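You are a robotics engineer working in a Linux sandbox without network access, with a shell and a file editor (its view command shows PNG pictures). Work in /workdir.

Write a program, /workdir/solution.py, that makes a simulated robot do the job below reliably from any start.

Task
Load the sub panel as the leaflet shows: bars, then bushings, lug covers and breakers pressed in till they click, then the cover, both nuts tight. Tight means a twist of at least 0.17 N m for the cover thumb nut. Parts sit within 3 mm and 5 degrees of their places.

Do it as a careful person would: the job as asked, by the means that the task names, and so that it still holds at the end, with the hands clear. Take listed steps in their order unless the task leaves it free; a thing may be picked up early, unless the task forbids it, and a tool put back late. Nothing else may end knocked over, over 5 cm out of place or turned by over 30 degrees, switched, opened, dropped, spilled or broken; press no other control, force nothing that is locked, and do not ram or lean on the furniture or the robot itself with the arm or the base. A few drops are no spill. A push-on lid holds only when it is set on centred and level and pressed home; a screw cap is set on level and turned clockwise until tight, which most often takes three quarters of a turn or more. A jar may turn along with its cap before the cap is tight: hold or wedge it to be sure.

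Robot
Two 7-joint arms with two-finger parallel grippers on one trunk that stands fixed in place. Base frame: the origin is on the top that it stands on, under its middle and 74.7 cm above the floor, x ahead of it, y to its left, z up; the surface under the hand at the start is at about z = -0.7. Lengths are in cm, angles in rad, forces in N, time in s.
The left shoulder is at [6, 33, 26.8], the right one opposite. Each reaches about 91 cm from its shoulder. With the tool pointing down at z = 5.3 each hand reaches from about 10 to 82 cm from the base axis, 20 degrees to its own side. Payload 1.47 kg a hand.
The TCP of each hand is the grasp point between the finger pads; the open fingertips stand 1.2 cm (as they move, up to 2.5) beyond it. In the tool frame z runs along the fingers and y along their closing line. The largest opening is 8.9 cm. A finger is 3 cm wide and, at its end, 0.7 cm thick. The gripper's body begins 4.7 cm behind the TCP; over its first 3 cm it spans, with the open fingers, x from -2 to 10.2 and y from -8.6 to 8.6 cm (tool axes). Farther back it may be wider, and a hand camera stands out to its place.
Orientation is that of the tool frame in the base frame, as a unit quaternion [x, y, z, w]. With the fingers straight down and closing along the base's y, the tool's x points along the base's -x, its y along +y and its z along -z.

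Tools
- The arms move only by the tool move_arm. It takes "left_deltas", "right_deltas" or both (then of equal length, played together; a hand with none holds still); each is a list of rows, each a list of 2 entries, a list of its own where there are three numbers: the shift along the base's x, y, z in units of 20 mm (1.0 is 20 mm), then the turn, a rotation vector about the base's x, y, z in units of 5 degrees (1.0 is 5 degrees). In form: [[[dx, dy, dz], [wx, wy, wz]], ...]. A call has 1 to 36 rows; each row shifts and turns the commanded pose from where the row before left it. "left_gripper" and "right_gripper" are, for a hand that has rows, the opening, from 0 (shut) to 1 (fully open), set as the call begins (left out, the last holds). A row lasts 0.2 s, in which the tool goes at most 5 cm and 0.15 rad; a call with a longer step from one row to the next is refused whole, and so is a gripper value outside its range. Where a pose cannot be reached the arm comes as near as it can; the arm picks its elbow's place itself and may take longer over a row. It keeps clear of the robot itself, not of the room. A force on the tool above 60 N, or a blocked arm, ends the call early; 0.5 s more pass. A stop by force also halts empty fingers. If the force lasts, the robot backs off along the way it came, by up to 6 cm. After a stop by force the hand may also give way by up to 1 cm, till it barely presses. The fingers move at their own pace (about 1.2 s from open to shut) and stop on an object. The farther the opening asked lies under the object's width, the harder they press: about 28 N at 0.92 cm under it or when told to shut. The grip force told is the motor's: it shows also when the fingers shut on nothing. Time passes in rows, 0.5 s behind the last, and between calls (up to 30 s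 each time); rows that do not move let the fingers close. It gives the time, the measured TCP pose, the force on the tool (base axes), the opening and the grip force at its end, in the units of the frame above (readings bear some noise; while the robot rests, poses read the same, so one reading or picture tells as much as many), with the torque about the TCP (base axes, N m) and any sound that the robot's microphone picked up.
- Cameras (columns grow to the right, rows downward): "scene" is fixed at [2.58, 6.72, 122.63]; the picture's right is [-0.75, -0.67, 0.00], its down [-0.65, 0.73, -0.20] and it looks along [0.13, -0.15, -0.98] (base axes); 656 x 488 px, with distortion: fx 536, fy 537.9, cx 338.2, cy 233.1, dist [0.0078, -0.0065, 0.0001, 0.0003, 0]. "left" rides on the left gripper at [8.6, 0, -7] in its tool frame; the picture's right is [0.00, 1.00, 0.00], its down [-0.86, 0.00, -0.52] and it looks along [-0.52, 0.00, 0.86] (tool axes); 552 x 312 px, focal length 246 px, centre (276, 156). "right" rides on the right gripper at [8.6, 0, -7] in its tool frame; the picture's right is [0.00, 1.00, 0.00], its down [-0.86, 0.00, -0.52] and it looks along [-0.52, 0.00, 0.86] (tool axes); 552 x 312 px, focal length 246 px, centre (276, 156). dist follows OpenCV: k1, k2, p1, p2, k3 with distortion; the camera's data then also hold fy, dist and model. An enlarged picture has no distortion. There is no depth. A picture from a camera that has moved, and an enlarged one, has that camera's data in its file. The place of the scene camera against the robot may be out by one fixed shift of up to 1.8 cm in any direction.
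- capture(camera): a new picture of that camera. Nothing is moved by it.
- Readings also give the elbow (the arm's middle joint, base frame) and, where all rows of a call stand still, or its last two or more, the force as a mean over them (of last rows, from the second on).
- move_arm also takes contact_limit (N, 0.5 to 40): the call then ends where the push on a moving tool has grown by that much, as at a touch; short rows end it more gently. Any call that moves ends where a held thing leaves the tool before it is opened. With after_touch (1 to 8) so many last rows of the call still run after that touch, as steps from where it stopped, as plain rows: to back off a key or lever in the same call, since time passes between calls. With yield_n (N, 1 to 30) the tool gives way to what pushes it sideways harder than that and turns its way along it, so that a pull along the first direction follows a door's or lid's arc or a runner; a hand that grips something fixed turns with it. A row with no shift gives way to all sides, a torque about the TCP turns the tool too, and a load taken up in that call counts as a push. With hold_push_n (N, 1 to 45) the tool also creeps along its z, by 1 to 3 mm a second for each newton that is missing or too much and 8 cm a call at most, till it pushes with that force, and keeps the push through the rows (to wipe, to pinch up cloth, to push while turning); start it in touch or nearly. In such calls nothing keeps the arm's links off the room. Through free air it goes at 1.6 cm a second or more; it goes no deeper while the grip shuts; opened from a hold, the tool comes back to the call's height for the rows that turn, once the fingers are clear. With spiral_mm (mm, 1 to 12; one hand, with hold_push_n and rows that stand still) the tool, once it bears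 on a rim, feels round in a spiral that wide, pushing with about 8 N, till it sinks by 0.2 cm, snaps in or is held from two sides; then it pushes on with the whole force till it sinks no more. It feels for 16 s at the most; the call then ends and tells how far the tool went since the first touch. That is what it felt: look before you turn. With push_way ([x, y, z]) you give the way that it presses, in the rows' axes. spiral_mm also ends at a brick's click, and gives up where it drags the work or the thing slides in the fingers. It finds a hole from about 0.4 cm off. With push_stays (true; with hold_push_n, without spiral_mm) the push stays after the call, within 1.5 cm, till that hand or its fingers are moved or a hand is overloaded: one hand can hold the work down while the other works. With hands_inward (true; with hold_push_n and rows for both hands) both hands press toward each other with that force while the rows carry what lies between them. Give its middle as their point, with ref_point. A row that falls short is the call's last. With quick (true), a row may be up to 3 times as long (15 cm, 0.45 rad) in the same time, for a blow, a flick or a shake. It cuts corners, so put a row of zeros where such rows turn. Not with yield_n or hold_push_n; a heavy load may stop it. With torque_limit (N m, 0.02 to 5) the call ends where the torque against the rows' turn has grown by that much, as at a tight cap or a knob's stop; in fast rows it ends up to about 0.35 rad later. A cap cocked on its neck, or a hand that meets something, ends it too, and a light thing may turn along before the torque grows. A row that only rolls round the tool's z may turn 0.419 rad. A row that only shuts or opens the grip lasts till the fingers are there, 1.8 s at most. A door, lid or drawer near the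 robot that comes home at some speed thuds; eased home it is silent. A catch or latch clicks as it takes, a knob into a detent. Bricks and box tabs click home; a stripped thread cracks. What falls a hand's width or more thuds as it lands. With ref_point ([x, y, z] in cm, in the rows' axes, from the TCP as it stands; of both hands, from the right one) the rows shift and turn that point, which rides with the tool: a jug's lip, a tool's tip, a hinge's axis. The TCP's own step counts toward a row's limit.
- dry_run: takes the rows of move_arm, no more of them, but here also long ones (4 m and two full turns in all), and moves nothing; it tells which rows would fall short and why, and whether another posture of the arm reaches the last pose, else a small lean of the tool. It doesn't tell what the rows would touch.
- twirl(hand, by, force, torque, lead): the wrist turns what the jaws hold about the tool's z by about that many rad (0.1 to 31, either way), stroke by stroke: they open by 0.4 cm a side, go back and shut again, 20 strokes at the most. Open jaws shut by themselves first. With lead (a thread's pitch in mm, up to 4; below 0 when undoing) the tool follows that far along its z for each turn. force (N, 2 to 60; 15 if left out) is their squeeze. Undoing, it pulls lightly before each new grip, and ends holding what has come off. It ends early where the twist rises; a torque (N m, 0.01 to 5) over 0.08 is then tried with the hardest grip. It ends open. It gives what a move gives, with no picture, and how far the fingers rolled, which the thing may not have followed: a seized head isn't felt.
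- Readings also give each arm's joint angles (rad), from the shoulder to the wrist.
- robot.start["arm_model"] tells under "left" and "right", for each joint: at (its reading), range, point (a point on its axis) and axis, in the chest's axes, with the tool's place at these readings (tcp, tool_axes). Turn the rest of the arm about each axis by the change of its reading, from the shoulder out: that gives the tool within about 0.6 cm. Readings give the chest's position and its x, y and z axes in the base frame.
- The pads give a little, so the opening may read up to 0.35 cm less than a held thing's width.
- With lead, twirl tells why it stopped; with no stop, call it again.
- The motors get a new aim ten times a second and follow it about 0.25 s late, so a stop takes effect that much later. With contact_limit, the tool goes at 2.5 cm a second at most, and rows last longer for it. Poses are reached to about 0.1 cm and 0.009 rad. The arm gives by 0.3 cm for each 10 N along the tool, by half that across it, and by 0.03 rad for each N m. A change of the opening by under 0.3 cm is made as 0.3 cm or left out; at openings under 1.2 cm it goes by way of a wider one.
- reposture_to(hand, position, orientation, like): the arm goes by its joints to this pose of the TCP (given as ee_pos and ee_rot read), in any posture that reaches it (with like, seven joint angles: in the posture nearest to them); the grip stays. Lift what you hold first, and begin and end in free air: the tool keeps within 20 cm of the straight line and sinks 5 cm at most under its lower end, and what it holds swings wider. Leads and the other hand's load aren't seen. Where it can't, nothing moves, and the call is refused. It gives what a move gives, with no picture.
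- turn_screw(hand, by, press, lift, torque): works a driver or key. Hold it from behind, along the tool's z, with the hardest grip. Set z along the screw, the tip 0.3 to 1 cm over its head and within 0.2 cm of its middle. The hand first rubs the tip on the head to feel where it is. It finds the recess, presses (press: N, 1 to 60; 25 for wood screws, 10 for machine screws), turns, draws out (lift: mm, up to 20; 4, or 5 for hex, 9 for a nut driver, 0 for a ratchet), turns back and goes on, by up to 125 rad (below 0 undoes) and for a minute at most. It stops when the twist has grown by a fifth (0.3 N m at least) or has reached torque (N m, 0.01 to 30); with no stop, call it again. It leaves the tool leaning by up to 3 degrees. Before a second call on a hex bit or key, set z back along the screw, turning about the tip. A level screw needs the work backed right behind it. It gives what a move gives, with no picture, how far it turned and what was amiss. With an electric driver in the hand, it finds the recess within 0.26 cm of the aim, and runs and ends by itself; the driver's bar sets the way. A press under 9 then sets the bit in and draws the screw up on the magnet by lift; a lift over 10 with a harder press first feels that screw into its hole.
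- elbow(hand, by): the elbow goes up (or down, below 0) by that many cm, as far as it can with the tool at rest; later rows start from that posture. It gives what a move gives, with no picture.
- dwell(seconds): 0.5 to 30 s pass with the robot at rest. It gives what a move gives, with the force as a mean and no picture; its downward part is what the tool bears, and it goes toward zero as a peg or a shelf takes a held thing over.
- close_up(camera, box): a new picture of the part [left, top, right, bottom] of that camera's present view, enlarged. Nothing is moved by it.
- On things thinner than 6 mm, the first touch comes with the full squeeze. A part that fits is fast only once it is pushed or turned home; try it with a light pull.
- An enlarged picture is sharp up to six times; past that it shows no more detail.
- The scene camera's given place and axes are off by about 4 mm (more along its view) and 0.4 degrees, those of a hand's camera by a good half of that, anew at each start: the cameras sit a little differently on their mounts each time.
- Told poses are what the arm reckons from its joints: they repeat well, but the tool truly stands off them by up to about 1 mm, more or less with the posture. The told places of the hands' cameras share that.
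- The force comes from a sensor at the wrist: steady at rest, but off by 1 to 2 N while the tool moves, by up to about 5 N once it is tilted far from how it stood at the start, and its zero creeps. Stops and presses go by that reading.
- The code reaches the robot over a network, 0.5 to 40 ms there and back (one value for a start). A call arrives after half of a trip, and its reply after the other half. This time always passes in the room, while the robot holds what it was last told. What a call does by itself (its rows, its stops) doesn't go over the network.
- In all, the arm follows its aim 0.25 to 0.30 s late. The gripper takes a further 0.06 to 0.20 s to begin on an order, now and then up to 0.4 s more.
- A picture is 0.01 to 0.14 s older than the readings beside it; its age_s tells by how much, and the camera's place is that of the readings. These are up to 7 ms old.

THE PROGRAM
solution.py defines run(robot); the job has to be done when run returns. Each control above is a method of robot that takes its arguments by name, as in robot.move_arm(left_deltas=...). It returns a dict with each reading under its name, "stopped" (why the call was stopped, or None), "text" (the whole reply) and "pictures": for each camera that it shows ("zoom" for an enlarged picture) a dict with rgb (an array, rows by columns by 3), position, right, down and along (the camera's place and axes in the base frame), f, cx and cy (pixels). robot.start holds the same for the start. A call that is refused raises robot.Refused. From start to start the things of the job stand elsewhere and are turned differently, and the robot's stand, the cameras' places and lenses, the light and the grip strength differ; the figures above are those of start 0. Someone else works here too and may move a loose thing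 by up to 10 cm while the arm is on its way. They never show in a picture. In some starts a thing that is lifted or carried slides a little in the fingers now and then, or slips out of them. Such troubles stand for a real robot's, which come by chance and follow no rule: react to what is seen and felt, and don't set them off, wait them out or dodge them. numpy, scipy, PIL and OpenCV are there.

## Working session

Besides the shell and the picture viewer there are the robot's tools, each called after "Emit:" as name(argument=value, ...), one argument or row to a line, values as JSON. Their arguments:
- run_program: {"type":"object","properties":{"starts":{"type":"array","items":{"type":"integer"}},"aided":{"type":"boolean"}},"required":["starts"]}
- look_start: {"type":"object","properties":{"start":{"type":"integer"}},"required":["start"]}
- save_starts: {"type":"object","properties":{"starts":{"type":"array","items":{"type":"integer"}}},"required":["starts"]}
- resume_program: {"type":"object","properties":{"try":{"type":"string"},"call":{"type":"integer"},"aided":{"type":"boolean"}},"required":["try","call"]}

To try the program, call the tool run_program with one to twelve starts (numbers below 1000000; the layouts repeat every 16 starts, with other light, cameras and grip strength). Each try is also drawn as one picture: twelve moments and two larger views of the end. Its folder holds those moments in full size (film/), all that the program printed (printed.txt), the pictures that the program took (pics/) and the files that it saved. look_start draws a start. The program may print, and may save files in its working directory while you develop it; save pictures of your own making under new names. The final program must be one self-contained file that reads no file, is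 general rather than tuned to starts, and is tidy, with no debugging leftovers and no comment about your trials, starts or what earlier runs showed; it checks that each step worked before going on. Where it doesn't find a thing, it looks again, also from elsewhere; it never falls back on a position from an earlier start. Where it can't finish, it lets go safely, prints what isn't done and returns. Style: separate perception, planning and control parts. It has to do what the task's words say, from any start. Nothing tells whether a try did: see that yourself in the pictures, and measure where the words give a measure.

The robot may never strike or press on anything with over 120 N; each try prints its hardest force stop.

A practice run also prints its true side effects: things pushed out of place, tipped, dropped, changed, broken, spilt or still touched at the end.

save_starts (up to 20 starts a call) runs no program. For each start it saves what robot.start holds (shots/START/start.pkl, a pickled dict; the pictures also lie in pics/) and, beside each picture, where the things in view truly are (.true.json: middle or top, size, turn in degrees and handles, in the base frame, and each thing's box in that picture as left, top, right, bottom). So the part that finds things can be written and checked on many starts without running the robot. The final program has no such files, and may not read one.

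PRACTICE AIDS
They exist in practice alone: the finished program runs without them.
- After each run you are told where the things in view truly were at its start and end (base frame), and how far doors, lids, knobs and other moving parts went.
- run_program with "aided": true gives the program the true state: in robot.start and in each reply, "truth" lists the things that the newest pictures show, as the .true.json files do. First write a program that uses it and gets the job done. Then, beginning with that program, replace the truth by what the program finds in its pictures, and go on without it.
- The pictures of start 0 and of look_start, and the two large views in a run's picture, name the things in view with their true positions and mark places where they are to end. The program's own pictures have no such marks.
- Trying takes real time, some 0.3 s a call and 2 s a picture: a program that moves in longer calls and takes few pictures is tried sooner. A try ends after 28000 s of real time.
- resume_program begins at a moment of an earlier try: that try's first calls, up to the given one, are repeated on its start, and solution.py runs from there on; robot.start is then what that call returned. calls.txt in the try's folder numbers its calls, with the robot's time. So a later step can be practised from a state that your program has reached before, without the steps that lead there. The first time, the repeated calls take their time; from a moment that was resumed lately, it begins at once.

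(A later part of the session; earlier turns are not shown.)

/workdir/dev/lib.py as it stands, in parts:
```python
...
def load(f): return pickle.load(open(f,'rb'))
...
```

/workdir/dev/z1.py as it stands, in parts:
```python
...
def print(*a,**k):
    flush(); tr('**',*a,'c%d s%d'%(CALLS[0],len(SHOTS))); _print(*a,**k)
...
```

Emit:
run_program(
  starts=[151,152,154,155,156,157],
)

```text
start 151: the program ran to its end; ended at 2046 s after 1404 calls; force stops 0; side effects: none; picture: runs/069_start151/film.png
truly, at the start (base frame, cm): silver neutral bar middle [31.4, -47.3, 0.3], turned 118.0 degrees; copper ground bar middle [60.3, -33.2, 0.3], turned -95.0 degrees; gray panel cover middle [39.0, 40.6, 2.2], turned -136.0 degrees; black double breaker middle [19.9, -18.6, 2.0], turned 23.0 degrees; gray single breaker middle [49.3, -19.0, 0.8], turned -123.0 degrees; black single breaker middle [40.1, -41.1, 0.8], turned -166.0 degrees; gray double breaker middle [14.8, -6.9, 2.0], turned -72.0 degrees; white single breaker middle [51.8, -38.1, 0.8], turned 71.0 degrees; black single breaker middle [37.1, -22.2, 0.8], turned -11.0 degrees; black cable bushing middle [36.1, 20.2, 0.7], turned -66.0 degrees; yellow lug cover middle [41.7, -1.9, 0.6], turned 83.0 degrees; cover thumb nut middle [51.2, 15.6, 0.3], turned 113.0 degrees; black cable bushing middle [11.3, 24.0, 0.7], turned 64.0 degrees; yellow lug cover middle [46.7, -7.2, 0.6], turned 152.0 degrees; cover thumb nut middle [41.3, 13.1, 0.3], turned -13.0 degrees; leaflet middle [66.8, 2.1, 12.8], turned -81.0 degrees
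truly, at the end (base frame, cm): copper ground bar middle [25.3, -2.1, 4.8], turned 96.0 degrees; gray panel cover middle [31.6, -1.6, 9.7], turned 96.0 degrees; black double breaker middle [30.7, 6.1, 7.4], turned -84.0 degrees; gray single breaker middle [31.1, 2.3, 7.4], turned -84.0 degrees; black single breaker middle [32.5, -10.3, 7.4], turned -84.0 degrees; gray double breaker middle [31.8, -4.0, 7.4], turned -83.0 degrees; white single breaker middle [32.2, -7.8, 7.4], turned -84.0 degrees; black single breaker middle [31.4, -0.2, 7.4], turned -84.0 degrees; black cable bushing middle [35.9, -13.7, 2.0], turned -59.0 degrees; yellow lug cover middle [27.6, 11.0, 4.5], turned 96.0 degrees; cover thumb nut middle [37.1, 12.8, 9.5], turned -80.0 degrees; yellow lug cover middle [32.8, 11.5, 4.5], turned 96.0 degrees; cover thumb nut middle [26.0, -15.8, 9.5], turned 116.0 degrees
Looking again: the part slipped out of the fingers.
The panel is loaded and both nuts are tight.

start 152: the program ran to its end; ended at 1685 s after 1112 calls; force stops 0; side effects: none; picture: runs/069_start152/film.png
truly, at the start (base frame, cm): silver neutral bar middle [56.9, -59.2, 0.1], turned 120.0 degrees; copper ground bar middle [44.1, -62.8, 0.1], turned 78.0 degrees; gray panel cover middle [19.6, 13.4, 1.9], turned 177.0 degrees; black double breaker middle [37.9, -46.8, 1.8], turned 17.0 degrees; gray single breaker middle [23.7, -61.2, 0.5], turned 31.0 degrees; black single breaker middle [42.3, -34.9, 2.6], turned 166.0 degrees; gray double breaker middle [10.9, -71.6, 1.8], turned -145.0 degrees; white single breaker middle [21.8, -49.8, 0.5], turned -51.0 degrees; black single breaker middle [34.4, -60.3, 0.5], turned -67.0 degrees; black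 cable bushing middle [17.2, -4.5, 0.5], turned -115.0 degrees; yellow lug cover middle [38.8, -18.1, 0.4], turned 6.0 degrees; cover thumb nut middle [44.5, -14.6, 0.1], turned -121.0 degrees; black cable bushing middle [12.5, -22.3, 0.5], turned 90.0 degrees; yellow lug cover middle [36.8, -5.2, 0.4], turned 49.0 degrees; cover thumb nut middle [41.3, -8.9, 0.1], turned 75.0 degrees; leaflet middle [61.4, -24.2, 12.6], turned -97.0 degrees
truly, at the end (base frame, cm): gray panel cover middle [26.6, -24.2, 9.5], turned -93.0 degrees; black double breaker middle [26.9, -16.6, 7.1], turned -93.0 degrees; gray single breaker middle [26.7, -20.5, 7.1], turned -92.0 degrees; black single breaker middle [26.6, -23.0, 7.1], turned -93.0 degrees; gray double breaker middle [26.4, -26.8, 7.1], turned -93.0 degrees; white single breaker middle [26.2, -30.6, 7.1], turned -93.0 degrees; black single breaker middle [26.1, -33.1, 7.1], turned -92.0 degrees; yellow lug cover middle [24.6, -11.3, 4.3], turned -3.0 degrees; cover thumb nut middle [18.8, -37.5, 9.3], turned -98.0 degrees; yellow lug cover middle [29.8, -11.6, 4.3], turned -93.0 degrees; cover thumb nut middle [34.3, -11.0, 9.3], turned -144.0 degrees
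The panel is loaded and both nuts are tight.

start 154: the program ran to its end; ended at 2056 s after 1308 calls; force stops 0; side effects: none; picture: runs/069_start154/film.png
truly, at the start (base frame, cm): silver neutral bar middle [47.2, -25.0, 0.1], turned -34.0 degrees; copper ground bar middle [1.1, -19.8, 0.1], turned 55.0 degrees; gray panel cover middle [40.0, 34.4, 2.0], turned -4.0 degrees; black double breaker middle [34.2, -21.2, 1.8], turned -168.0 degrees; gray single breaker middle [16.0, -6.9, 0.5], turned -10.0 degrees; black single breaker middle [21.9, -30.1, 2.6], turned -107.0 degrees; gray double breaker middle [22.1, -44.8, 1.8], turned -41.0 degrees; white single breaker middle [52.1, -38.6, 0.5], turned 139.0 degrees; black single breaker middle [40.4, -44.9, 0.5], turned -133.0 degrees; black cable bushing middle [45.1, 16.9, 0.4], turned 164.0 degrees; yellow lug cover middle [15.6, 1.2, 0.3], turned 139.0 degrees; cover thumb nut middle [46.1, 2.3, 0.0], turned -176.0 degrees; black cable bushing middle [8.9, 12.6, 0.4], turned -150.0 degrees; cover thumb nut middle [43.5, 7.6, 0.0], turned 63.0 degrees; leaflet middle [66.0, 1.4, 12.6], turned -93.0 degrees; panel cover rest middle [44.8, 31.7, 0.0], turned -107.0 degrees
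truly, at the end (base frame, cm): silver neutral bar middle [36.8, 1.1, 4.6], turned -95.0 degrees; gray panel cover middle [30.7, 1.6, 9.5], turned -95.0 degrees; black double breaker middle [31.2, 9.2, 7.1], turned -95.0 degrees; gray single breaker middle [30.9, 5.4, 7.1], turned -95.0 degrees; black single breaker middle [30.7, 2.9, 7.1], turned -95.0 degrees; gray double breaker middle [30.4, -0.9, 7.1], turned -95.0 degrees; white single breaker middle [30.1, -4.7, 7.1], turned -95.0 degrees; black single breaker middle [29.8, -7.3, 7.1], turned -94.0 degrees; black cable bushing middle [32.5, -11.2, 1.8], turned -106.0 degrees; cover thumb nut middle [38.8, 14.6, 9.2], turned 47.0 degrees; cover thumb nut middle [22.4, -11.4, 9.2], turned 15.0 degrees
Looking again: the 60 A breaker has been moved.
Trying again: the part does not go into its seat.
The panel is loaded and both nuts are tight.

start 155: the program ran to its end; ended at 1773 s after 1199 calls; force stops 0; side effects: none; picture: runs/069_start155/film.png
truly, at the start (base frame, cm): silver neutral bar middle [46.4, -56.4, 0.4], turned 10.0 degrees; copper ground bar middle [22.8, -39.3, 0.4], turned 160.0 degrees; gray panel cover middle [26.1, 16.2, 2.3], turned 174.0 degrees; black double breaker middle [12.6, -23.1, 2.1], turned 13.0 degrees; gray single breaker middle [37.7, -46.7, 0.9], turned 27.0 degrees; black single breaker middle [25.2, -48.1, 0.9], turned -55.0 degrees; gray double breaker middle [41.3, -32.9, 2.1], turned -119.0 degrees; black single breaker middle [38.7, -63.7, 0.9], turned 104.0 degrees; black cable bushing middle [12.9, -5.5, 0.8], turned -179.0 degrees; yellow lug cover middle [47.3, -2.3, 0.7], turned 103.0 degrees; cover thumb nut middle [40.9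, -5.9, 0.4], turned -119.0 degrees; black cable bushing middle [39.9, -0.1, 0.8], turned 123.0 degrees; yellow lug cover middle [49.3, -18.1, 0.7], turned -58.0 degrees; cover thumb nut middle [57.5, 6.0, 0.4], turned 70.0 degrees; leaflet middle [64.0, -23.5, 12.9], turned -94.0 degrees; panel cover rest middle [28.6, 17.3, 0.3], turned -87.0 degrees
truly, at the end (base frame, cm): silver neutral bar middle [34.8, -17.5, 4.9], turned -94.0 degrees; copper ground bar middle [22.2, -16.7, 4.9], turned -94.0 degrees; gray panel cover middle [28.5, -17.1, 9.8], turned 87.0 degrees; black double breaker middle [28.9, -9.5, 7.5], turned -94.0 degrees; gray single breaker middle [28.7, -13.3, 7.5], turned -93.0 degrees; black single breaker middle [27.8, -26.0, 7.5], turned -94.0 degrees; gray double breaker middle [28.3, -19.7, 7.5], turned -93.0 degrees; white single breaker middle [28.0, -23.5, 7.5], turned -93.0 degrees; black single breaker middle [28.5, -15.9, 7.5], turned -94.0 degrees; yellow lug cover middle [31.9, -4.5, 4.6], turned 86.0 degrees; cover thumb nut middle [20.5, -30.2, 9.6], turned -102.0 degrees; black cable bushing middle [24.6, -29.5, 2.1], turned 132.0 degrees; yellow lug cover middle [26.7, -4.2, 4.6], turned -94.0 degrees; cover thumb nut middle [36.4, -4.0, 9.6], turned 39.0 degrees
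The panel is loaded and both nuts are tight.

start 156: the program ran to its end; ended at 1856 s after 1209 calls; force stops 0; side effects: none; picture: runs/069_start156/film.png
truly, at the start (base frame, cm): silver neutral bar middle [30.8, -56.8, 0.1], turned -28.0 degrees; copper ground bar middle [48.6, -38.8, 0.1], turned 92.0 degrees; gray panel cover middle [47.7, 37.4, 1.7], turned -5.0 degrees; black double breaker middle [19.4, -32.3, 1.8], turned -117.0 degrees; gray single breaker middle [9.1, -12.6, 0.6], turned 87.0 degrees; black single breaker middle [36.2, -29.5, 0.6], turned 14.0 degrees; gray double breaker middle [14.2, -1.9, 1.8], turned -28.0 degrees; white single breaker middle [45.4, -11.8, 0.6], turned -56.0 degrees; black single breaker middle [11.4, -44.3, 0.6], turned -87.0 degrees; black cable bushing middle [50.8, -3.3, 0.5], turned 69.0 degrees; yellow lug cover middle [45.1, -1.2, 0.4], turned -62.0 degrees; cover thumb nut middle [32.5, 9.7, 0.1], turned 179.0 degrees; black cable bushing middle [15.2, 7.0, 0.5], turned -119.0 degrees; yellow lug cover middle [20.2, 20.0, 0.4], turned 102.0 degrees; cover thumb nut middle [47.4, 8.3, 0.1], turned 81.0 degrees; leaflet middle [64.8, -15.5, 12.6], turned -97.0 degrees
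truly, at the end (base frame, cm): copper ground bar middle [23.5, -6.4, 4.6], turned -96.0 degrees; gray panel cover middle [29.8, -7.3, 9.5], turned -97.0 degrees; gray single breaker middle [30.2, -3.4, 7.2], turned -96.0 degrees; black single breaker middle [29.9, -5.9, 7.2], turned -97.0 degrees; gray double breaker middle [29.5, -9.7, 7.2], turned -96.0 degrees; white single breaker middle [29.1, -13.5, 7.2], turned -96.0 degrees; black cable bushing middle [31.4, -20.0, 1.8], turned -27.0 degrees; yellow lug cover middle [33.8, 5.3, 4.3], turned 174.0 degrees; cover thumb nut middle [21.2, -19.9, 9.3], turned -65.0 degrees; cover thumb nut middle [38.4, 5.5, 9.3], turned 52.0 degrees
The panel is loaded and both nuts are tight.

start 157: the program ran to its end; ended at 1965 s after 1351 calls; force stops 0; side effects: none; picture: runs/069_start157/film.png
truly, at the start (base frame, cm): silver neutral bar middle [43.9, -63.7, -0.1], turned 20.0 degrees; copper ground bar middle [46.6, -48.1, -0.1], turned -83.0 degrees; gray panel cover middle [36.5, 15.6, 1.8], turned -99.0 degrees; black double breaker middle [55.5, -54.2, 1.6], turned -135.0 degrees; gray single breaker middle [7.4, -48.7, 0.4], turned -41.0 degrees; black single breaker middle [10.4, -60.1, 0.4], turned 164.0 degrees; gray double breaker middle [26.7, -45.5, 1.6], turned 106.0 degrees; white single breaker middle [37.7, -53.8, 0.4], turned -162.0 degrees; black single breaker middle [22.9, -62.4, 0.4], turned -124.0 degrees; yellow lug cover middle [50.3, 2.0, 0.2], turned -22.0 degrees; cover thumb nut middle [48.2, -23.3, -0.1], turned -81.0 degrees; black cable bushing middle [15.9, -24.3, 0.3], turned -40.0 degrees; yellow lug cover middle [39.7, -40.7, 0.2], turned 42.0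 degrees; cover thumb nut middle [45.9, -7.7, -0.1], turned 56.0 degrees; panel cover rest middle [42.4, 10.5, -0.2], turned -94.0 degrees; leaflet middle [64.1, -25.0, 12.4], turned -89.0 degrees
truly, at the end (base frame, cm): copper ground bar middle [23.3, -23.6, 4.4], turned -92.0 degrees; gray panel cover middle [29.7, -23.9, 9.3], turned 88.0 degrees; black double breaker middle [29.9, -16.2, 6.9], turned -92.0 degrees; gray single breaker middle [29.8, -20.1, 6.9], turned -92.0 degrees; black single breaker middle [29.2, -32.7, 6.9], turned -92.0 degrees; gray double breaker middle [29.5, -26.4, 6.9], turned -92.0 degrees; white single breaker middle [29.3, -30.2, 6.9], turned -93.0 degrees; black single breaker middle [29.7, -22.6, 6.9], turned -92.0 degrees; yellow lug cover middle [27.5, -11.0, 4.1], turned -2.0 degrees; cover thumb nut middle [21.9, -37.2, 9.1], turned -68.0 degrees; yellow lug cover middle [32.7, -11.2, 4.1], turned -2.0 degrees; cover thumb nut middle [37.3, -10.6, 9.1], turned -140.0 degrees
Looking again: the bushing has been moved.
Looking again: the part slipped out of the fingers.
The panel is loaded and both nuts are tight.
```

```bash
cd /workdir && cat dev/ends.py; python3 dev/ends.py 069; ls runs/069_start156/pics | tail -4; ls runs/069_start156/film
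```

```text
import sys,glob,cv2,numpy as np
ims=[]
for d in sorted(glob.glob(f'/workdir/runs/{sys.argv[1]}*/end.png')):
    im=cv2.imread(d); cv2.putText(im,d.split('/')[-2],(4,14),0,0.5,(0,255,255),1); ims.append(im)
while len(ims)%3: ims.append(ims[0]*0)
cv2.imwrite('/workdir/pics/a.png',np.vstack([np.hstack(ims[k:k+3]) for k in range(0,len(ims),3)]))
977_zoom.json
977_zoom.png
978_zoom.json
978_zoom.png
00_0s.png
01_48s.png
02_121s.png
03_175s.png
04_272s.png
05_421s.png
06_658s.png
07_861s.png
08_1068s.png
09_1252s.png
10_1540s.png
11_1856s.pngTraceback (most recent call last):
  File "/workdir/dev/ends.py", line 6, in <module>
    cv2.imwrite('/workdir/pics/a.png',np.vstack([np.hstack(ims[k:k+3]) for k in range(0,len(ims),3)]))
                                      ~~~~~~~~~^^^^^^^^^^^^^^^^^^^^^^^^^^^^^^^^^^^^^^^^^^^^^^^^^^^^^^
    return _nx.concatenate(arrs, 0, dtype=dtype, casting=casting)
           ~~~~~~~~~~~~~~~^^^^^^^^^^^^^^^^^^^^^^^^^^^^^^^^^^^^^^^
ValueError: need at least one array to concatenate
```

View /workdir/pics/a.png

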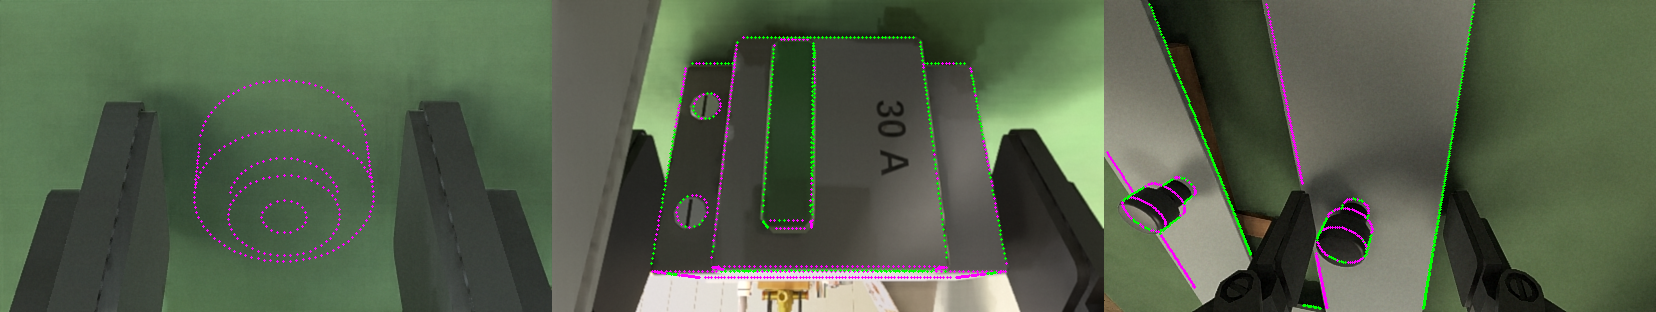

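```bash
cd /workdir && cmp solution.py data/solution_w14.py && cat > dev/ends2.py <<'E'
import sys,glob,cv2,json,numpy as np
rows=[]
for d in sorted(glob.glob(f'/workdir/runs/{sys.argv[1]}*')):
    ps=sorted(glob.glob(d+'/pics/*_zoom.png'),key=lambda p:int(p.split('/')[-1].split('_')[0]))
    im=cv2.imread(ps[-15]); cv2.putText(im,d.split('/')[-1],(4,14),0,0.5,(0,255,255),1)
    last=cv2.imread(sorted(glob.glob(d+'/film/*'))[-1]); last=cv2.resize(last,(420,312),interpolation=cv2.INTER_AREA)
    rows.append(np.hstack([im[:,60:500],last[:,20:400]]))
while len(rows)%2: rows.append(rows[0]*0)
cv2.imwrite('/workdir/pics/ends.png',np.vstack([np.hstack(rows[k:k+2]) for k in range(0,len(rows),2)]))
E
python3 dev/ends2.py 069
```

```text
(no output)
```

View /workdir/pics/ends.png

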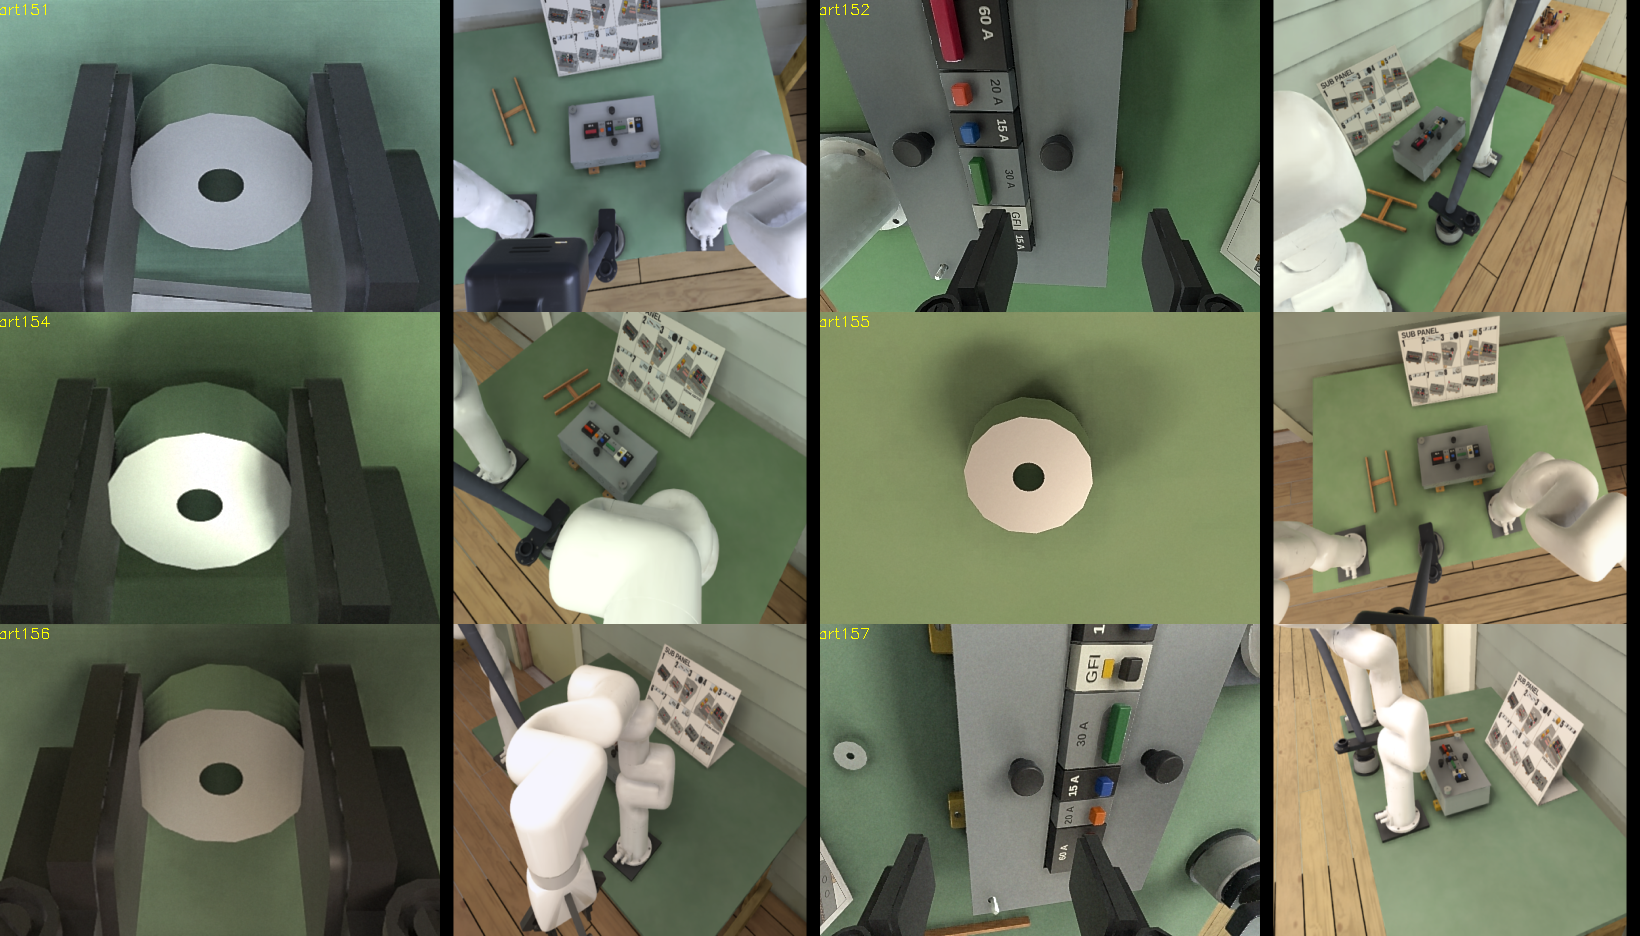

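```bash
cd /workdir && cat > dev/ends2.py <<'E'
import sys,glob,cv2,json,numpy as np
ims=[]
for d in sorted(glob.glob(f'/workdir/runs/{sys.argv[1]}*')):
    ps=sorted(glob.glob(d+'/pics/*_zoom.png'),key=lambda p:int(p.split('/')[-1].split('_')[0]))
    def f(p):
        j=json.load(open(p[:-3]+'json')); return j.get('f') or j.get('fx') or j.get('focal length')
    p=[p for p in ps if f(p)<400][-1]
    im=cv2.imread(p); cv2.putText(im,d.split('/')[-1],(4,14),0,0.5,(0,255,255),1); ims.append(im)
while len(ims)%3: ims.append(ims[0]*0)
cv2.imwrite('/workdir/pics/ends.png',np.vstack([np.hstack(ims[k:k+3]) for k in range(0,len(ims),3)]))
E
python3 dev/ends2.py 069
```

```text
(no output)
```

View /workdir/pics/ends.png

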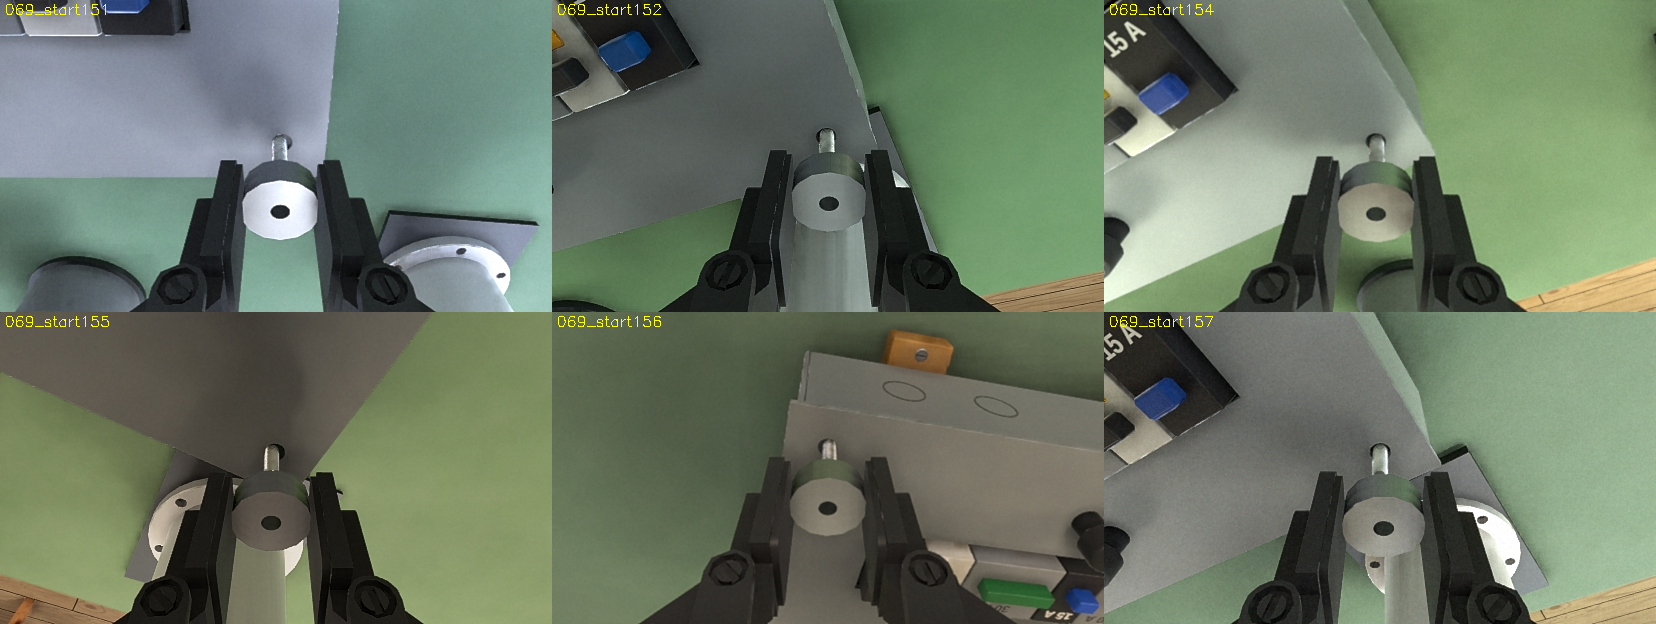

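Emit:
run_program(
  starts=[158,159,160,161,162,163],
)

```text
start 158: the program ran to its end; ended at 1796 s after 1240 calls; force stops 0; side effects: none; picture: runs/070_start158/film.png
truly, at the start (base frame, cm): silver neutral bar middle [22.7, -8.9, 0.1], turned -30.0 degrees; copper ground bar middle [56.0, -17.6, 0.1], turned -131.0 degrees; gray panel cover middle [26.6, 56.2, 1.8], turned 20.0 degrees; black double breaker middle [21.6, -22.4, 1.8], turned 41.0 degrees; gray single breaker middle [35.0, -31.3, 0.5], turned -42.0 degrees; black single breaker middle [43.5, -23.3, 0.5], turned 36.0 degrees; gray double breaker middle [37.9, -9.9, 1.8], turned 113.0 degrees; white single breaker middle [9.2, 14.2, 0.5], turned -161.0 degrees; black single breaker middle [46.0, 0.0, 0.5], turned 77.0 degrees; black cable bushing middle [17.5, 20.4, 0.4], turned 66.0 degrees; yellow lug cover middle [37.9, 29.7, 0.3], turned 128.0 degrees; cover thumb nut middle [28.9, 35.4, 0.0], turned -36.0 degrees; black cable bushing middle [42.6, 24.0, 0.4], turned -120.0 degrees; yellow lug cover middle [45.7, 16.6, 0.3], turned 132.0 degrees; cover thumb nut middle [49.6, 11.2, 0.0], turned -51.0 degrees; leaflet middle [64.1, 12.3, 12.5], turned -97.0 degrees
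truly, at the end (base frame, cm): copper ground bar middle [22.9, 13.7, 4.6], turned 85.0 degrees; gray panel cover middle [29.2, 13.1, 9.5], turned -95.0 degrees; black double breaker middle [29.9, 20.6, 7.1], turned -95.0 degrees; gray single breaker middle [29.5, 16.8, 7.1], turned -95.0 degrees; black single breaker middle [29.3, 14.3, 7.1], turned -95.0 degrees; gray double breaker middle [28.9, 10.5, 7.1], turned -95.0 degrees; white single breaker middle [28.6, 6.7, 7.1], turned -96.0 degrees; black single breaker middle [28.3, 4.2, 7.1], turned -94.0 degrees; yellow lug cover middle [27.8, 26.0, 4.2], turned 85.0 degrees; cover thumb nut middle [20.8, 0.2, 9.2], turned -115.0 degrees; black cable bushing middle [31.0, 0.2, 1.7], turned -50.0 degrees; yellow lug cover middle [33.0, 25.5, 4.2], turned 85.0 degrees; cover thumb nut middle [37.5, 25.9, 9.2], turned 99.0 degrees
Looking again: the bushing has been moved.
Looking again: the 30 A breaker could not be lifted.
The panel is loaded and both nuts are tight.

start 159: the program ran to its end; ended at 2282 s after 1469 calls; force stops 0; side effects: none; picture: runs/070_start159/film.png
truly, at the start (base frame, cm): silver neutral bar middle [52.9, -9.3, 0.4], turned 155.0 degrees; copper ground bar middle [41.1, -4.8, 0.4], turned 113.0 degrees; gray panel cover middle [20.2, 65.7, 2.0], turned -7.0 degrees; black double breaker middle [2.4, 12.6, 2.1], turned 73.0 degrees; gray single breaker middle [24.5, -29.8, 0.8], turned 170.0 degrees; black single breaker middle [16.2, -10.1, 0.8], turned -133.0 degrees; gray double breaker middle [29.3, -3.3, 2.1], turned 106.0 degrees; white single breaker middle [42.9, -21.7, 0.8], turned -171.0 degrees; black single breaker middle [42.1, 16.0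, 0.8], turned 43.0 degrees; black cable bushing middle [37.0, 29.6, 0.7], turned 143.0 degrees; yellow lug cover middle [41.9, 36.1, 0.6], turned -128.0 degrees; cover thumb nut middle [35.3, 35.6, 0.3], turned -149.0 degrees; black cable bushing middle [36.5, 44.6, 0.7], turned 91.0 degrees; yellow lug cover middle [42.3, 41.9, 0.6], turned -1.0 degrees; cover thumb nut middle [18.2, 42.9, 0.3], turned -165.0 degrees; panel cover rest middle [27.1, 58.6, 0.3], turned -67.0 degrees
truly, at the end (base frame, cm): copper ground bar middle [19.6, 18.8, 4.9], turned -84.0 degrees; gray panel cover middle [25.9, 19.4, 9.8], turned -84.0 degrees; black double breaker middle [25.1, 27.0, 7.4], turned -84.0 degrees; gray single breaker middle [25.5, 23.2, 7.4], turned -85.0 degrees; black single breaker middle [25.7, 20.7, 7.4], turned -84.0 degrees; gray double breaker middle [26.1, 16.9, 7.4], turned -84.0 degrees; white single breaker middle [26.5, 13.1, 7.4], turned -84.0 degrees; black single breaker middle [26.7, 10.5, 7.4], turned -84.0 degrees; black cable bushing middle [24.1, 6.6, 2.0], turned -151.0 degrees; yellow lug cover middle [22.0, 31.9, 4.5], turned 96.0 degrees; cover thumb nut middle [20.1, 5.2, 9.5], turned 122.0 degrees; black cable bushing middle [30.1, 7.1, 2.0], turned -148.0 degrees; yellow lug cover middle [27.2, 32.4, 4.5], turned -174.0 degrees; cover thumb nut middle [31.6, 33.6, 9.5], turned -30.0 degrees
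Looking again: the lug cover seems to lie on another face.
Looking again: the lug cover seems to lie on another face.
The panel is loaded and both nuts are tight.

start 160: the program ran to its end; ended at 1979 s after 1327 calls; force stops 0; side effects: none; picture: runs/070_start160/film.png
truly, at the start (base frame, cm): silver neutral bar middle [40.3, -51.8, 0.1], turned -90.0 degrees; copper ground bar middle [44.2, -18.8, 0.1], turned -120.0 degrees; gray panel cover middle [46.5, 40.3, 2.0], turned 97.0 degrees; black double breaker middle [17.4, -26.0, 1.8], turned -105.0 degrees; black single breaker middle [34.5, -36.9, 0.6], turned 126.0 degrees; gray double breaker middle [43.7, 1.6, 1.8], turned -25.0 degrees; white single breaker middle [32.6, -49.4, 0.6], turned 158.0 degrees; black single breaker middle [56.9, -32.6, 0.6], turned -87.0 degrees; black cable bushing middle [15.5, 16.5, 0.5], turned -164.0 degrees; yellow lug cover middle [26.6, 14.6, 0.4], turned -109.0 degrees; cover thumb nut middle [34.6, 14.2, 0.1], turned -70.0 degrees; black cable bushing middle [15.1, -5.7, 0.5], turned -180.0 degrees; yellow lug cover middle [39.8, 16.9, 0.4], turned 157.0 degrees; cover thumb nut middle [25.5, 20.1, 0.1], turned -80.0 degrees; leaflet middle [63.5, -1.4, 12.6], turned -90.0 degrees
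truly, at the end (base frame, cm): copper ground bar middle [22.2, -2.8, 4.6], turned 90.0 degrees; gray panel cover middle [28.5, -2.9, 9.5], turned 90.0 degrees; black double breaker middle [28.6, 4.8, 7.2], turned -91.0 degrees; gray single breaker middle [28.6, 0.9, 7.2], turned -90.0 degrees; black single breaker middle [28.5, -11.8, 7.2], turned -90.0 degrees; gray double breaker middle [28.5, -5.4, 7.2], turned -90.0 degrees; white single breaker middle [28.5, -9.2, 7.2], turned -90.0 degrees; black single breaker middle [28.5, -1.6, 7.2], turned -90.0 degrees; cover thumb nut middle [21.4, -16.4, 9.3], turned -81.0 degrees; cover thumb nut middle [35.7, 10.7, 9.3], turned -133.0 degrees
Looking again: the part slipped out of the fingers.
Looking again: the lug cover has been moved.
The panel is loaded and both nuts are tight.

start 161: the program ran to its end; ended at 2331 s after 1496 calls; force stops 0; side effects: none; picture: runs/070_start161/film.png
truly, at the start (base frame, cm): silver neutral bar middle [59.6, -41.2, 0.6], turned 49.0 degrees; copper ground bar middle [41.8, -19.8, 0.6], turned -65.0 degrees; gray panel cover middle [38.6, 32.6, 2.4], turned -14.0 degrees; black double breaker middle [23.4, -36.0, 2.3], turned 97.0 degrees; gray single breaker middle [1.2, -16.0, 1.0], turned -129.0 degrees; black single breaker middle [38.2, -51.9, 1.0], turned 85.0 degrees; gray double breaker middle [41.3, -6.4, 2.3], turned -146.0 degrees; white single breaker middle [39.6, -32.7, 1.0], turned 99.0 degrees; black single breaker middle [16.4, -49.5, 1.0], turned 128.0 degrees; black cable bushing middle [29.5, 14.9, 0.9], turned -60.0 degrees; yellow lug cover middle [18.5, -3.3, 0.8], turned 70.0 degrees; cover thumb nut middle [24.2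, 17.3, 0.5], turned -101.0 degrees; black cable bushing middle [36.4, 13.8, 0.9], turned 15.0 degrees; yellow lug cover middle [10.3, 2.8, 0.8], turned 9.0 degrees; cover thumb nut middle [46.4, 11.4, 0.5], turned -20.0 degrees; leaflet middle [63.2, -11.3, 13.0], turned -96.0 degrees
truly, at the end (base frame, cm): silver neutral bar middle [34.9, -8.5, 5.1], turned 85.0 degrees; copper ground bar middle [22.4, -7.5, 5.1], turned 86.0 degrees; gray panel cover middle [28.7, -8.0, 10.0], turned 86.0 degrees; black double breaker middle [29.3, -0.3, 7.6], turned -94.0 degrees; gray single breaker middle [29.0, -4.1, 7.6], turned -95.0 degrees; black single breaker middle [28.8, -6.7, 7.6], turned -94.0 degrees; gray double breaker middle [28.5, -10.4, 7.6], turned -94.0 degrees; white single breaker middle [28.2, -14.2, 7.6], turned -94.0 degrees; black single breaker middle [28.0, -16.8, 7.6], turned -94.0 degrees; cover thumb nut middle [36.8, 5.1, 9.7], turned -162.0 degrees; black cable bushing middle [30.7, -20.7, 2.2], turned -139.0 degrees; cover thumb nut middle [20.5, -20.9, 9.7], turned 153.0 degrees
Looking again: the part slipped out of the fingers.
Looking again: the part slipped out of the fingers.
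Looking again: the thumb nut seems to lie on another face.
The panel is loaded and both nuts are tight.

start 162: the program ran to its end; ended at 2306 s after 1465 calls; force stops 0; side effects: none; picture: runs/070_start162/film.png
truly, at the start (base frame, cm): silver neutral bar middle [57.1, -22.1, 0.2], turned -88.0 degrees; copper ground bar middle [47.2, -0.1, 0.2], turned -93.0 degrees; gray panel cover middle [44.8, 56.3, 2.1], turned -17.0 degrees; black double breaker middle [32.3, -23.5, 1.9], turned -50.0 degrees; gray single breaker middle [29.6, -8.7, 0.7], turned -44.0 degrees; black single breaker middle [19.5, -30.7, 0.7], turned -153.0 degrees; gray double breaker middle [44.2, 23.3, 1.9], turned -5.0 degrees; white single breaker middle [12.5, -9.1, 0.7], turned -81.0 degrees; black single breaker middle [49.3, -19.5, 0.7], turned 97.0 degrees; black cable bushing middle [41.8, 6.1, 0.6], turned -128.0 degrees; yellow lug cover middle [12.5, 24.4, 0.5], turned 66.0 degrees; cover thumb nut middle [18.3, 26.7, 0.2], turned 108.0 degrees; black cable bushing middle [6.5, 21.9, 0.6], turned -42.0 degrees; yellow lug cover middle [45.1, 34.1, 0.5], turned 21.0 degrees; cover thumb nut middle [24.9, 33.2, 0.2], turned 67.0 degrees; leaflet middle [64.8, 19.4, 12.7], turned -87.0 degrees
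truly, at the end (base frame, cm): silver neutral bar middle [35.4, 15.4, 4.7], turned 94.0 degrees; copper ground bar middle [22.8, 14.6, 4.7], turned 94.0 degrees; gray panel cover middle [29.1, 15.0, 9.6], turned 94.0 degrees; black double breaker middle [28.7, 22.7, 7.2], turned -87.0 degrees; gray single breaker middle [28.9, 18.9, 7.2], turned -86.0 degrees; black single breaker middle [29.7, 6.2, 7.2], turned -86.0 degrees; gray double breaker middle [29.3, 12.5, 7.2], turned -86.0 degrees; white single breaker middle [29.6, 8.7, 7.2], turned -86.0 degrees; black single breaker middle [29.1, 16.3, 7.2], turned -86.0 degrees; black cable bushing middle [33.0, 2.7, 1.9], turned -15.0 degrees; cover thumb nut middle [35.4, 29.1, 9.4], turned 138.0 degrees; yellow lug cover middle [30.9, 28.0, 4.4], turned 3.0 degrees; cover thumb nut middle [23.0, 1.0, 9.4], turned 43.0 degrees
Looking again: the lug cover has been moved.
The panel is loaded and both nuts are tight.

start 163: the program ran to its end; ended at 2308 s after 1426 calls; force stops 0; side effects: none; picture: runs/070_start163/film.png
truly, at the start (base frame, cm): silver neutral bar middle [57.2, -1.6, -0.2], turned 45.0 degrees; copper ground bar middle [42.1, 5.7, -0.2], turned -74.0 degrees; gray panel cover middle [33.4, 72.7, 1.5], turned 166.0 degrees; black double breaker middle [29.7, 3.5, 1.5], turned -84.0 degrees; gray single breaker middle [25.7, -19.0, 0.3], turned -107.0 degrees; black single breaker middle [13.0, -10.5, 0.3], turned -80.0 degrees; gray double breaker middle [41.8, 21.2, 1.5], turned -76.0 degrees; white single breaker middle [16.7, 4.8, 0.3], turned 119.0 degrees; black single breaker middle [34.3, -7.2, 0.3], turned -79.0 degrees; cover thumb nut middle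 [51.1, 31.0, -0.2], turned 40.0 degrees; black cable bushing middle [39.4, 47.0, 0.2], turned -124.0 degrees; yellow lug cover middle [50.4, 36.7, 0.1], turned 158.0 degrees; cover thumb nut middle [51.7, 21.9, -0.2], turned 165.0 degrees; leaflet middle [65.2, 26.7, 12.3], turned -92.0 degrees; panel cover rest middle [33.8, 64.5, -0.3], turned 98.0 degrees
truly, at the end (base frame, cm): silver neutral bar middle [35.2, 25.1, 4.3], turned -93.0 degrees; copper ground bar middle [22.5, 25.7, 4.3], turned 87.0 degrees; gray panel cover middle [28.9, 25.4, 9.2], turned -93.0 degrees; black double breaker middle [29.2, 33.0, 6.8], turned -93.0 degrees; gray single breaker middle [29.0, 29.2, 6.8], turned -93.0 degrees; black single breaker middle [28.5, 16.5, 6.8], turned -93.0 degrees; gray double breaker middle [28.8, 22.9, 6.8], turned -92.0 degrees; white single breaker middle [28.6, 19.0, 6.8], turned -92.0 degrees; black single breaker middle [28.9, 26.7, 6.8], turned -92.0 degrees; cover thumb nut middle [21.2, 12.1, 9.0], turned 147.0 degrees; black cable bushing middle [31.3, 12.7, 1.5], turned 41.0 degrees; yellow lug cover middle [32.0, 38.1, 4.0], turned 177.0 degrees; cover thumb nut middle [36.6, 38.7, 9.0], turned -136.0 degrees
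Looking again: the part slipped out of the fingers.
Looking again: the part slipped out of the fingers.
Trying again: the cover lies otherwise than was thought.
The panel is loaded and both nuts are tight.
```

```bash
cd /workdir && cmp solution.py data/solution_w14.py && echo same && wc -l solution.py && cat dev/ends2.py && ls -d */ | head -30
```

```text
same
3015 solution.py
import sys,glob,cv2,json,numpy as np
ims=[]
for d in sorted(glob.glob(f'/workdir/runs/{sys.argv[1]}*')):
    ps=sorted(glob.glob(d+'/pics/*_zoom.png'),key=lambda p:int(p.split('/')[-1].split('_')[0]))
    def f(p):
        j=json.load(open(p[:-3]+'json')); return j.get('f') or j.get('fx') or j.get('focal length')
    p=[p for p in ps if f(p)<400][-1]
    im=cv2.imread(p); cv2.putText(im,d.split('/')[-1],(4,14),0,0.5,(0,255,255),1); ims.append(im)
while len(ims)%3: ims.append(ims[0]*0)
cv2.imwrite('/workdir/pics/ends.png',np.vstack([np.hstack(ims[k:k+3]) for k in range(0,len(ims),3)]))
__pycache__/
data/
dev/
pics/
runs/
shots/
src/
start0/
```

```bash
cd /workdir && grep -n -i -E "truth|open\(|pickle|imwrite|debug|start [0-9]|trial" solution.py | head -20; find . -maxdepth 2 -type d \( -name "069_*" -o -name "070_*" \) | sort
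```

```text
./runs/069_start151
./runs/069_start152
./runs/069_start154
./runs/069_start155
./runs/069_start156
./runs/069_start157
./runs/070_start158
./runs/070_start159
./runs/070_start160
./runs/070_start161
./runs/070_start162
./runs/070_start163
```

```bash
cd /workdir && python3 - <<'E'
import glob,json
for d in sorted(glob.glob('runs/069_start156'))+sorted(glob.glob('runs/070_start158')):
    ps=sorted(glob.glob(d+'/pics/*.png'),key=lambda p:int(p.split('/')[-1].split('_')[0]))
    for p in ps[-28:]:
        j=json.load(open(p[:-3]+'json'))
        print(p, j.get('f') or j.get('fx'), j.get('position'))
E
tail -40 runs/069_start156/printed.txt
```

```text
runs/069_start156/pics/912_zoom.png 882.9 [29.72, -8.0, 26.4]
runs/069_start156/pics/922_zoom.png 271.2 [55.28, 29.91, 19.33]
runs/069_start156/pics/925_zoom.png 246.5 [55.51, 29.81, 14.71]
runs/069_start156/pics/928_zoom.png 246.5 [55.48, 29.98, 10.24]
runs/069_start156/pics/934_zoom.png 246.5 [55.45, 29.94, 10.34]
runs/069_start156/pics/941_zoom.png 246.5 [21.48, -14.8, 21.59]
runs/069_start156/pics/942_zoom.png 246.5 [21.47, -14.81, 21.63]
runs/069_start156/pics/944_zoom.png 246.5 [21.35, -14.77, 20.26]
runs/069_start156/pics/945_zoom.png 246.5 [21.27, -14.79, 20.23]
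runs/069_start156/pics/955_zoom.png 278.3 [20.16, -14.6, 26.49]
runs/069_start156/pics/960_zoom.png 924.9 [43.21, 0.9, 18.38]
runs/069_start156/pics/963_zoom.png 1068.8 [43.12, 0.94, 14.05]
runs/069_start156/pics/966_zoom.png 823.6 [43.22, 0.87, 9.44]
runs/069_start156/pics/971_zoom.png 820.1 [43.08, 1.0, 9.43]
runs/069_start156/pics/977_zoom.png 819.6 [31.33, 0.87, 20.95]
runs/069_start156/pics/978_zoom.png 351.9 [31.33, 0.86, 20.96]
runs/069_start156/pics/1093_zoom.png 1081.6 [31.09, 1.03, 27.61]
runs/069_start156/pics/1100_zoom.png 930.0 [34.26, 20.23, 17.43]
runs/069_start156/pics/1103_zoom.png 1115.2 [34.2, 20.37, 12.98]
runs/069_start156/pics/1106_zoom.png 914.4 [34.44, 20.37, 8.33]
runs/069_start156/pics/1111_zoom.png 908.2 [34.35, 20.31, 8.33]
runs/069_start156/pics/1127_zoom.png 924.9 [43.97, 11.13, 18.42]
runs/069_start156/pics/1130_zoom.png 1066.2 [44.01, 11.06, 13.99]
runs/069_start156/pics/1133_zoom.png 817.6 [44.02, 11.1, 9.39]
runs/069_start156/pics/1138_zoom.png 823.3 [44.01, 11.11, 9.39]
runs/069_start156/pics/1144_zoom.png 823.3 [12.61, -20.56, 20.91]
runs/069_start156/pics/1145_zoom.png 355.7 [12.6, -20.56, 20.91]
runs/069_start156/pics/1269_zoom.png 1060.4 [15.54, -26.32, 27.61]
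runs/070_start158/pics/949_zoom.png 536.6 [33.92, -13.89, 12.75]
runs/070_start158/pics/954_zoom.png 542.9 [33.97, -13.86, 12.87]
runs/070_start158/pics/961_zoom.png 543.3 [28.97, 11.75, 19.44]
runs/070_start158/pics/962_zoom.png 305.8 [28.96, 11.76, 19.49]
runs/070_start158/pics/988_zoom.png 880.9 [28.58, 12.12, 26.46]
runs/070_start158/pics/992_zoom.png 274.9 [31.3, 68.73, 17.52]
runs/070_start158/pics/995_zoom.png 246.5 [31.81, 67.48, 13.3]
runs/070_start158/pics/998_zoom.png 246.5 [32.01, 66.55, 8.83]
runs/070_start158/pics/1003_zoom.png 246.5 [32.06, 66.72, 8.83]
runs/070_start158/pics/1011_zoom.png 246.5 [35.69, 3.86, 21.38]
runs/070_start158/pics/1012_zoom.png 246.5 [35.72, 3.87, 21.42]
runs/070_start158/pics/1014_zoom.png 246.5 [35.85, 3.92, 20.05]
runs/070_start158/pics/1015_zoom.png 246.5 [35.82, 3.92, 20.05]
runs/070_start158/pics/1023_zoom.png 279.0 [36.96, 3.89, 26.39]
runs/070_start158/pics/1026_zoom.png 923.2 [54.13, 3.96, 18.24]
runs/070_start158/pics/1029_zoom.png 1068.8 [54.05, 3.79, 13.94]
runs/070_start158/pics/1032_zoom.png 824.6 [54.11, 3.73, 9.3]
runs/070_start158/pics/1037_zoom.png 824.1 [54.02, 3.79, 9.39]
runs/070_start158/pics/1043_zoom.png 823.3 [36.82, 34.25, 21.1]
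runs/070_start158/pics/1044_zoom.png 358.3 [36.83, 34.25, 21.11]
runs/070_start158/pics/1164_zoom.png 1056.3 [33.05, 33.21, 27.27]
runs/070_start158/pics/1168_zoom.png 923.2 [27.02, 43.67, 18.41]
runs/070_start158/pics/1171_zoom.png 1071.0 [27.08, 43.82, 13.97]
runs/070_start158/pics/1174_zoom.png 820.1 [27.09, 43.7, 9.3]
runs/070_start158/pics/1177_zoom.png 821.6 [27.09, 43.69, 9.3]
runs/070_start158/pics/1183_zoom.png 821.6 [27.71, 4.98, 20.94]
runs/070_start158/pics/1184_zoom.png 355.7 [27.71, 4.99, 20.95]
runs/070_start158/pics/1298_zoom.png 1067.9 [29.37, -0.09, 27.4]
The panel is loaded and both nuts are tight.
```

```bash
cd /workdir && cat > dev/ends3.py <<'E'
import sys,glob,cv2,json,numpy as np
ims=[]
for d in sorted(glob.glob('/workdir/runs/069_*')+glob.glob('/workdir/runs/070_*')):
    ps=sorted(glob.glob(d+'/pics/*_zoom.png'),key=lambda p:int(p.split('/')[-1].split('_')[0]))
    def ok(p):
        j=json.load(open(p[:-3]+'json')); f=j.get('f') or j.get('fx'); return 265<f<300 and j['position'][2]>24
    p=[p for p in ps if ok(p)][-1]
    im=cv2.imread(p); cv2.putText(im,d.split('/')[-1],(4,14),0,0.5,(0,255,255),1); ims.append(im)
cv2.imwrite('/workdir/pics/ends_cover.png',np.vstack([np.hstack(ims[k:k+3]) for k in range(0,len(ims),3)]))
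E
python3 dev/ends3.py; for d in runs/069_* runs/070_*; do echo "$d: $(tail -1 $d/printed.txt)"; done
```

```text
runs/069_start151: The panel is loaded and both nuts are tight.
runs/069_start152: The panel is loaded and both nuts are tight.
runs/069_start154: The panel is loaded and both nuts are tight.
runs/069_start155: The panel is loaded and both nuts are tight.
runs/069_start156: The panel is loaded and both nuts are tight.
runs/069_start157: The panel is loaded and both nuts are tight.
runs/070_start158: The panel is loaded and both nuts are tight.
runs/070_start159: The panel is loaded and both nuts are tight.
runs/070_start160: The panel is loaded and both nuts are tight.
runs/070_start161: The panel is loaded and both nuts are tight.
runs/070_start162: The panel is loaded and both nuts are tight.
runs/070_start163: The panel is loaded and both nuts are tight.
```

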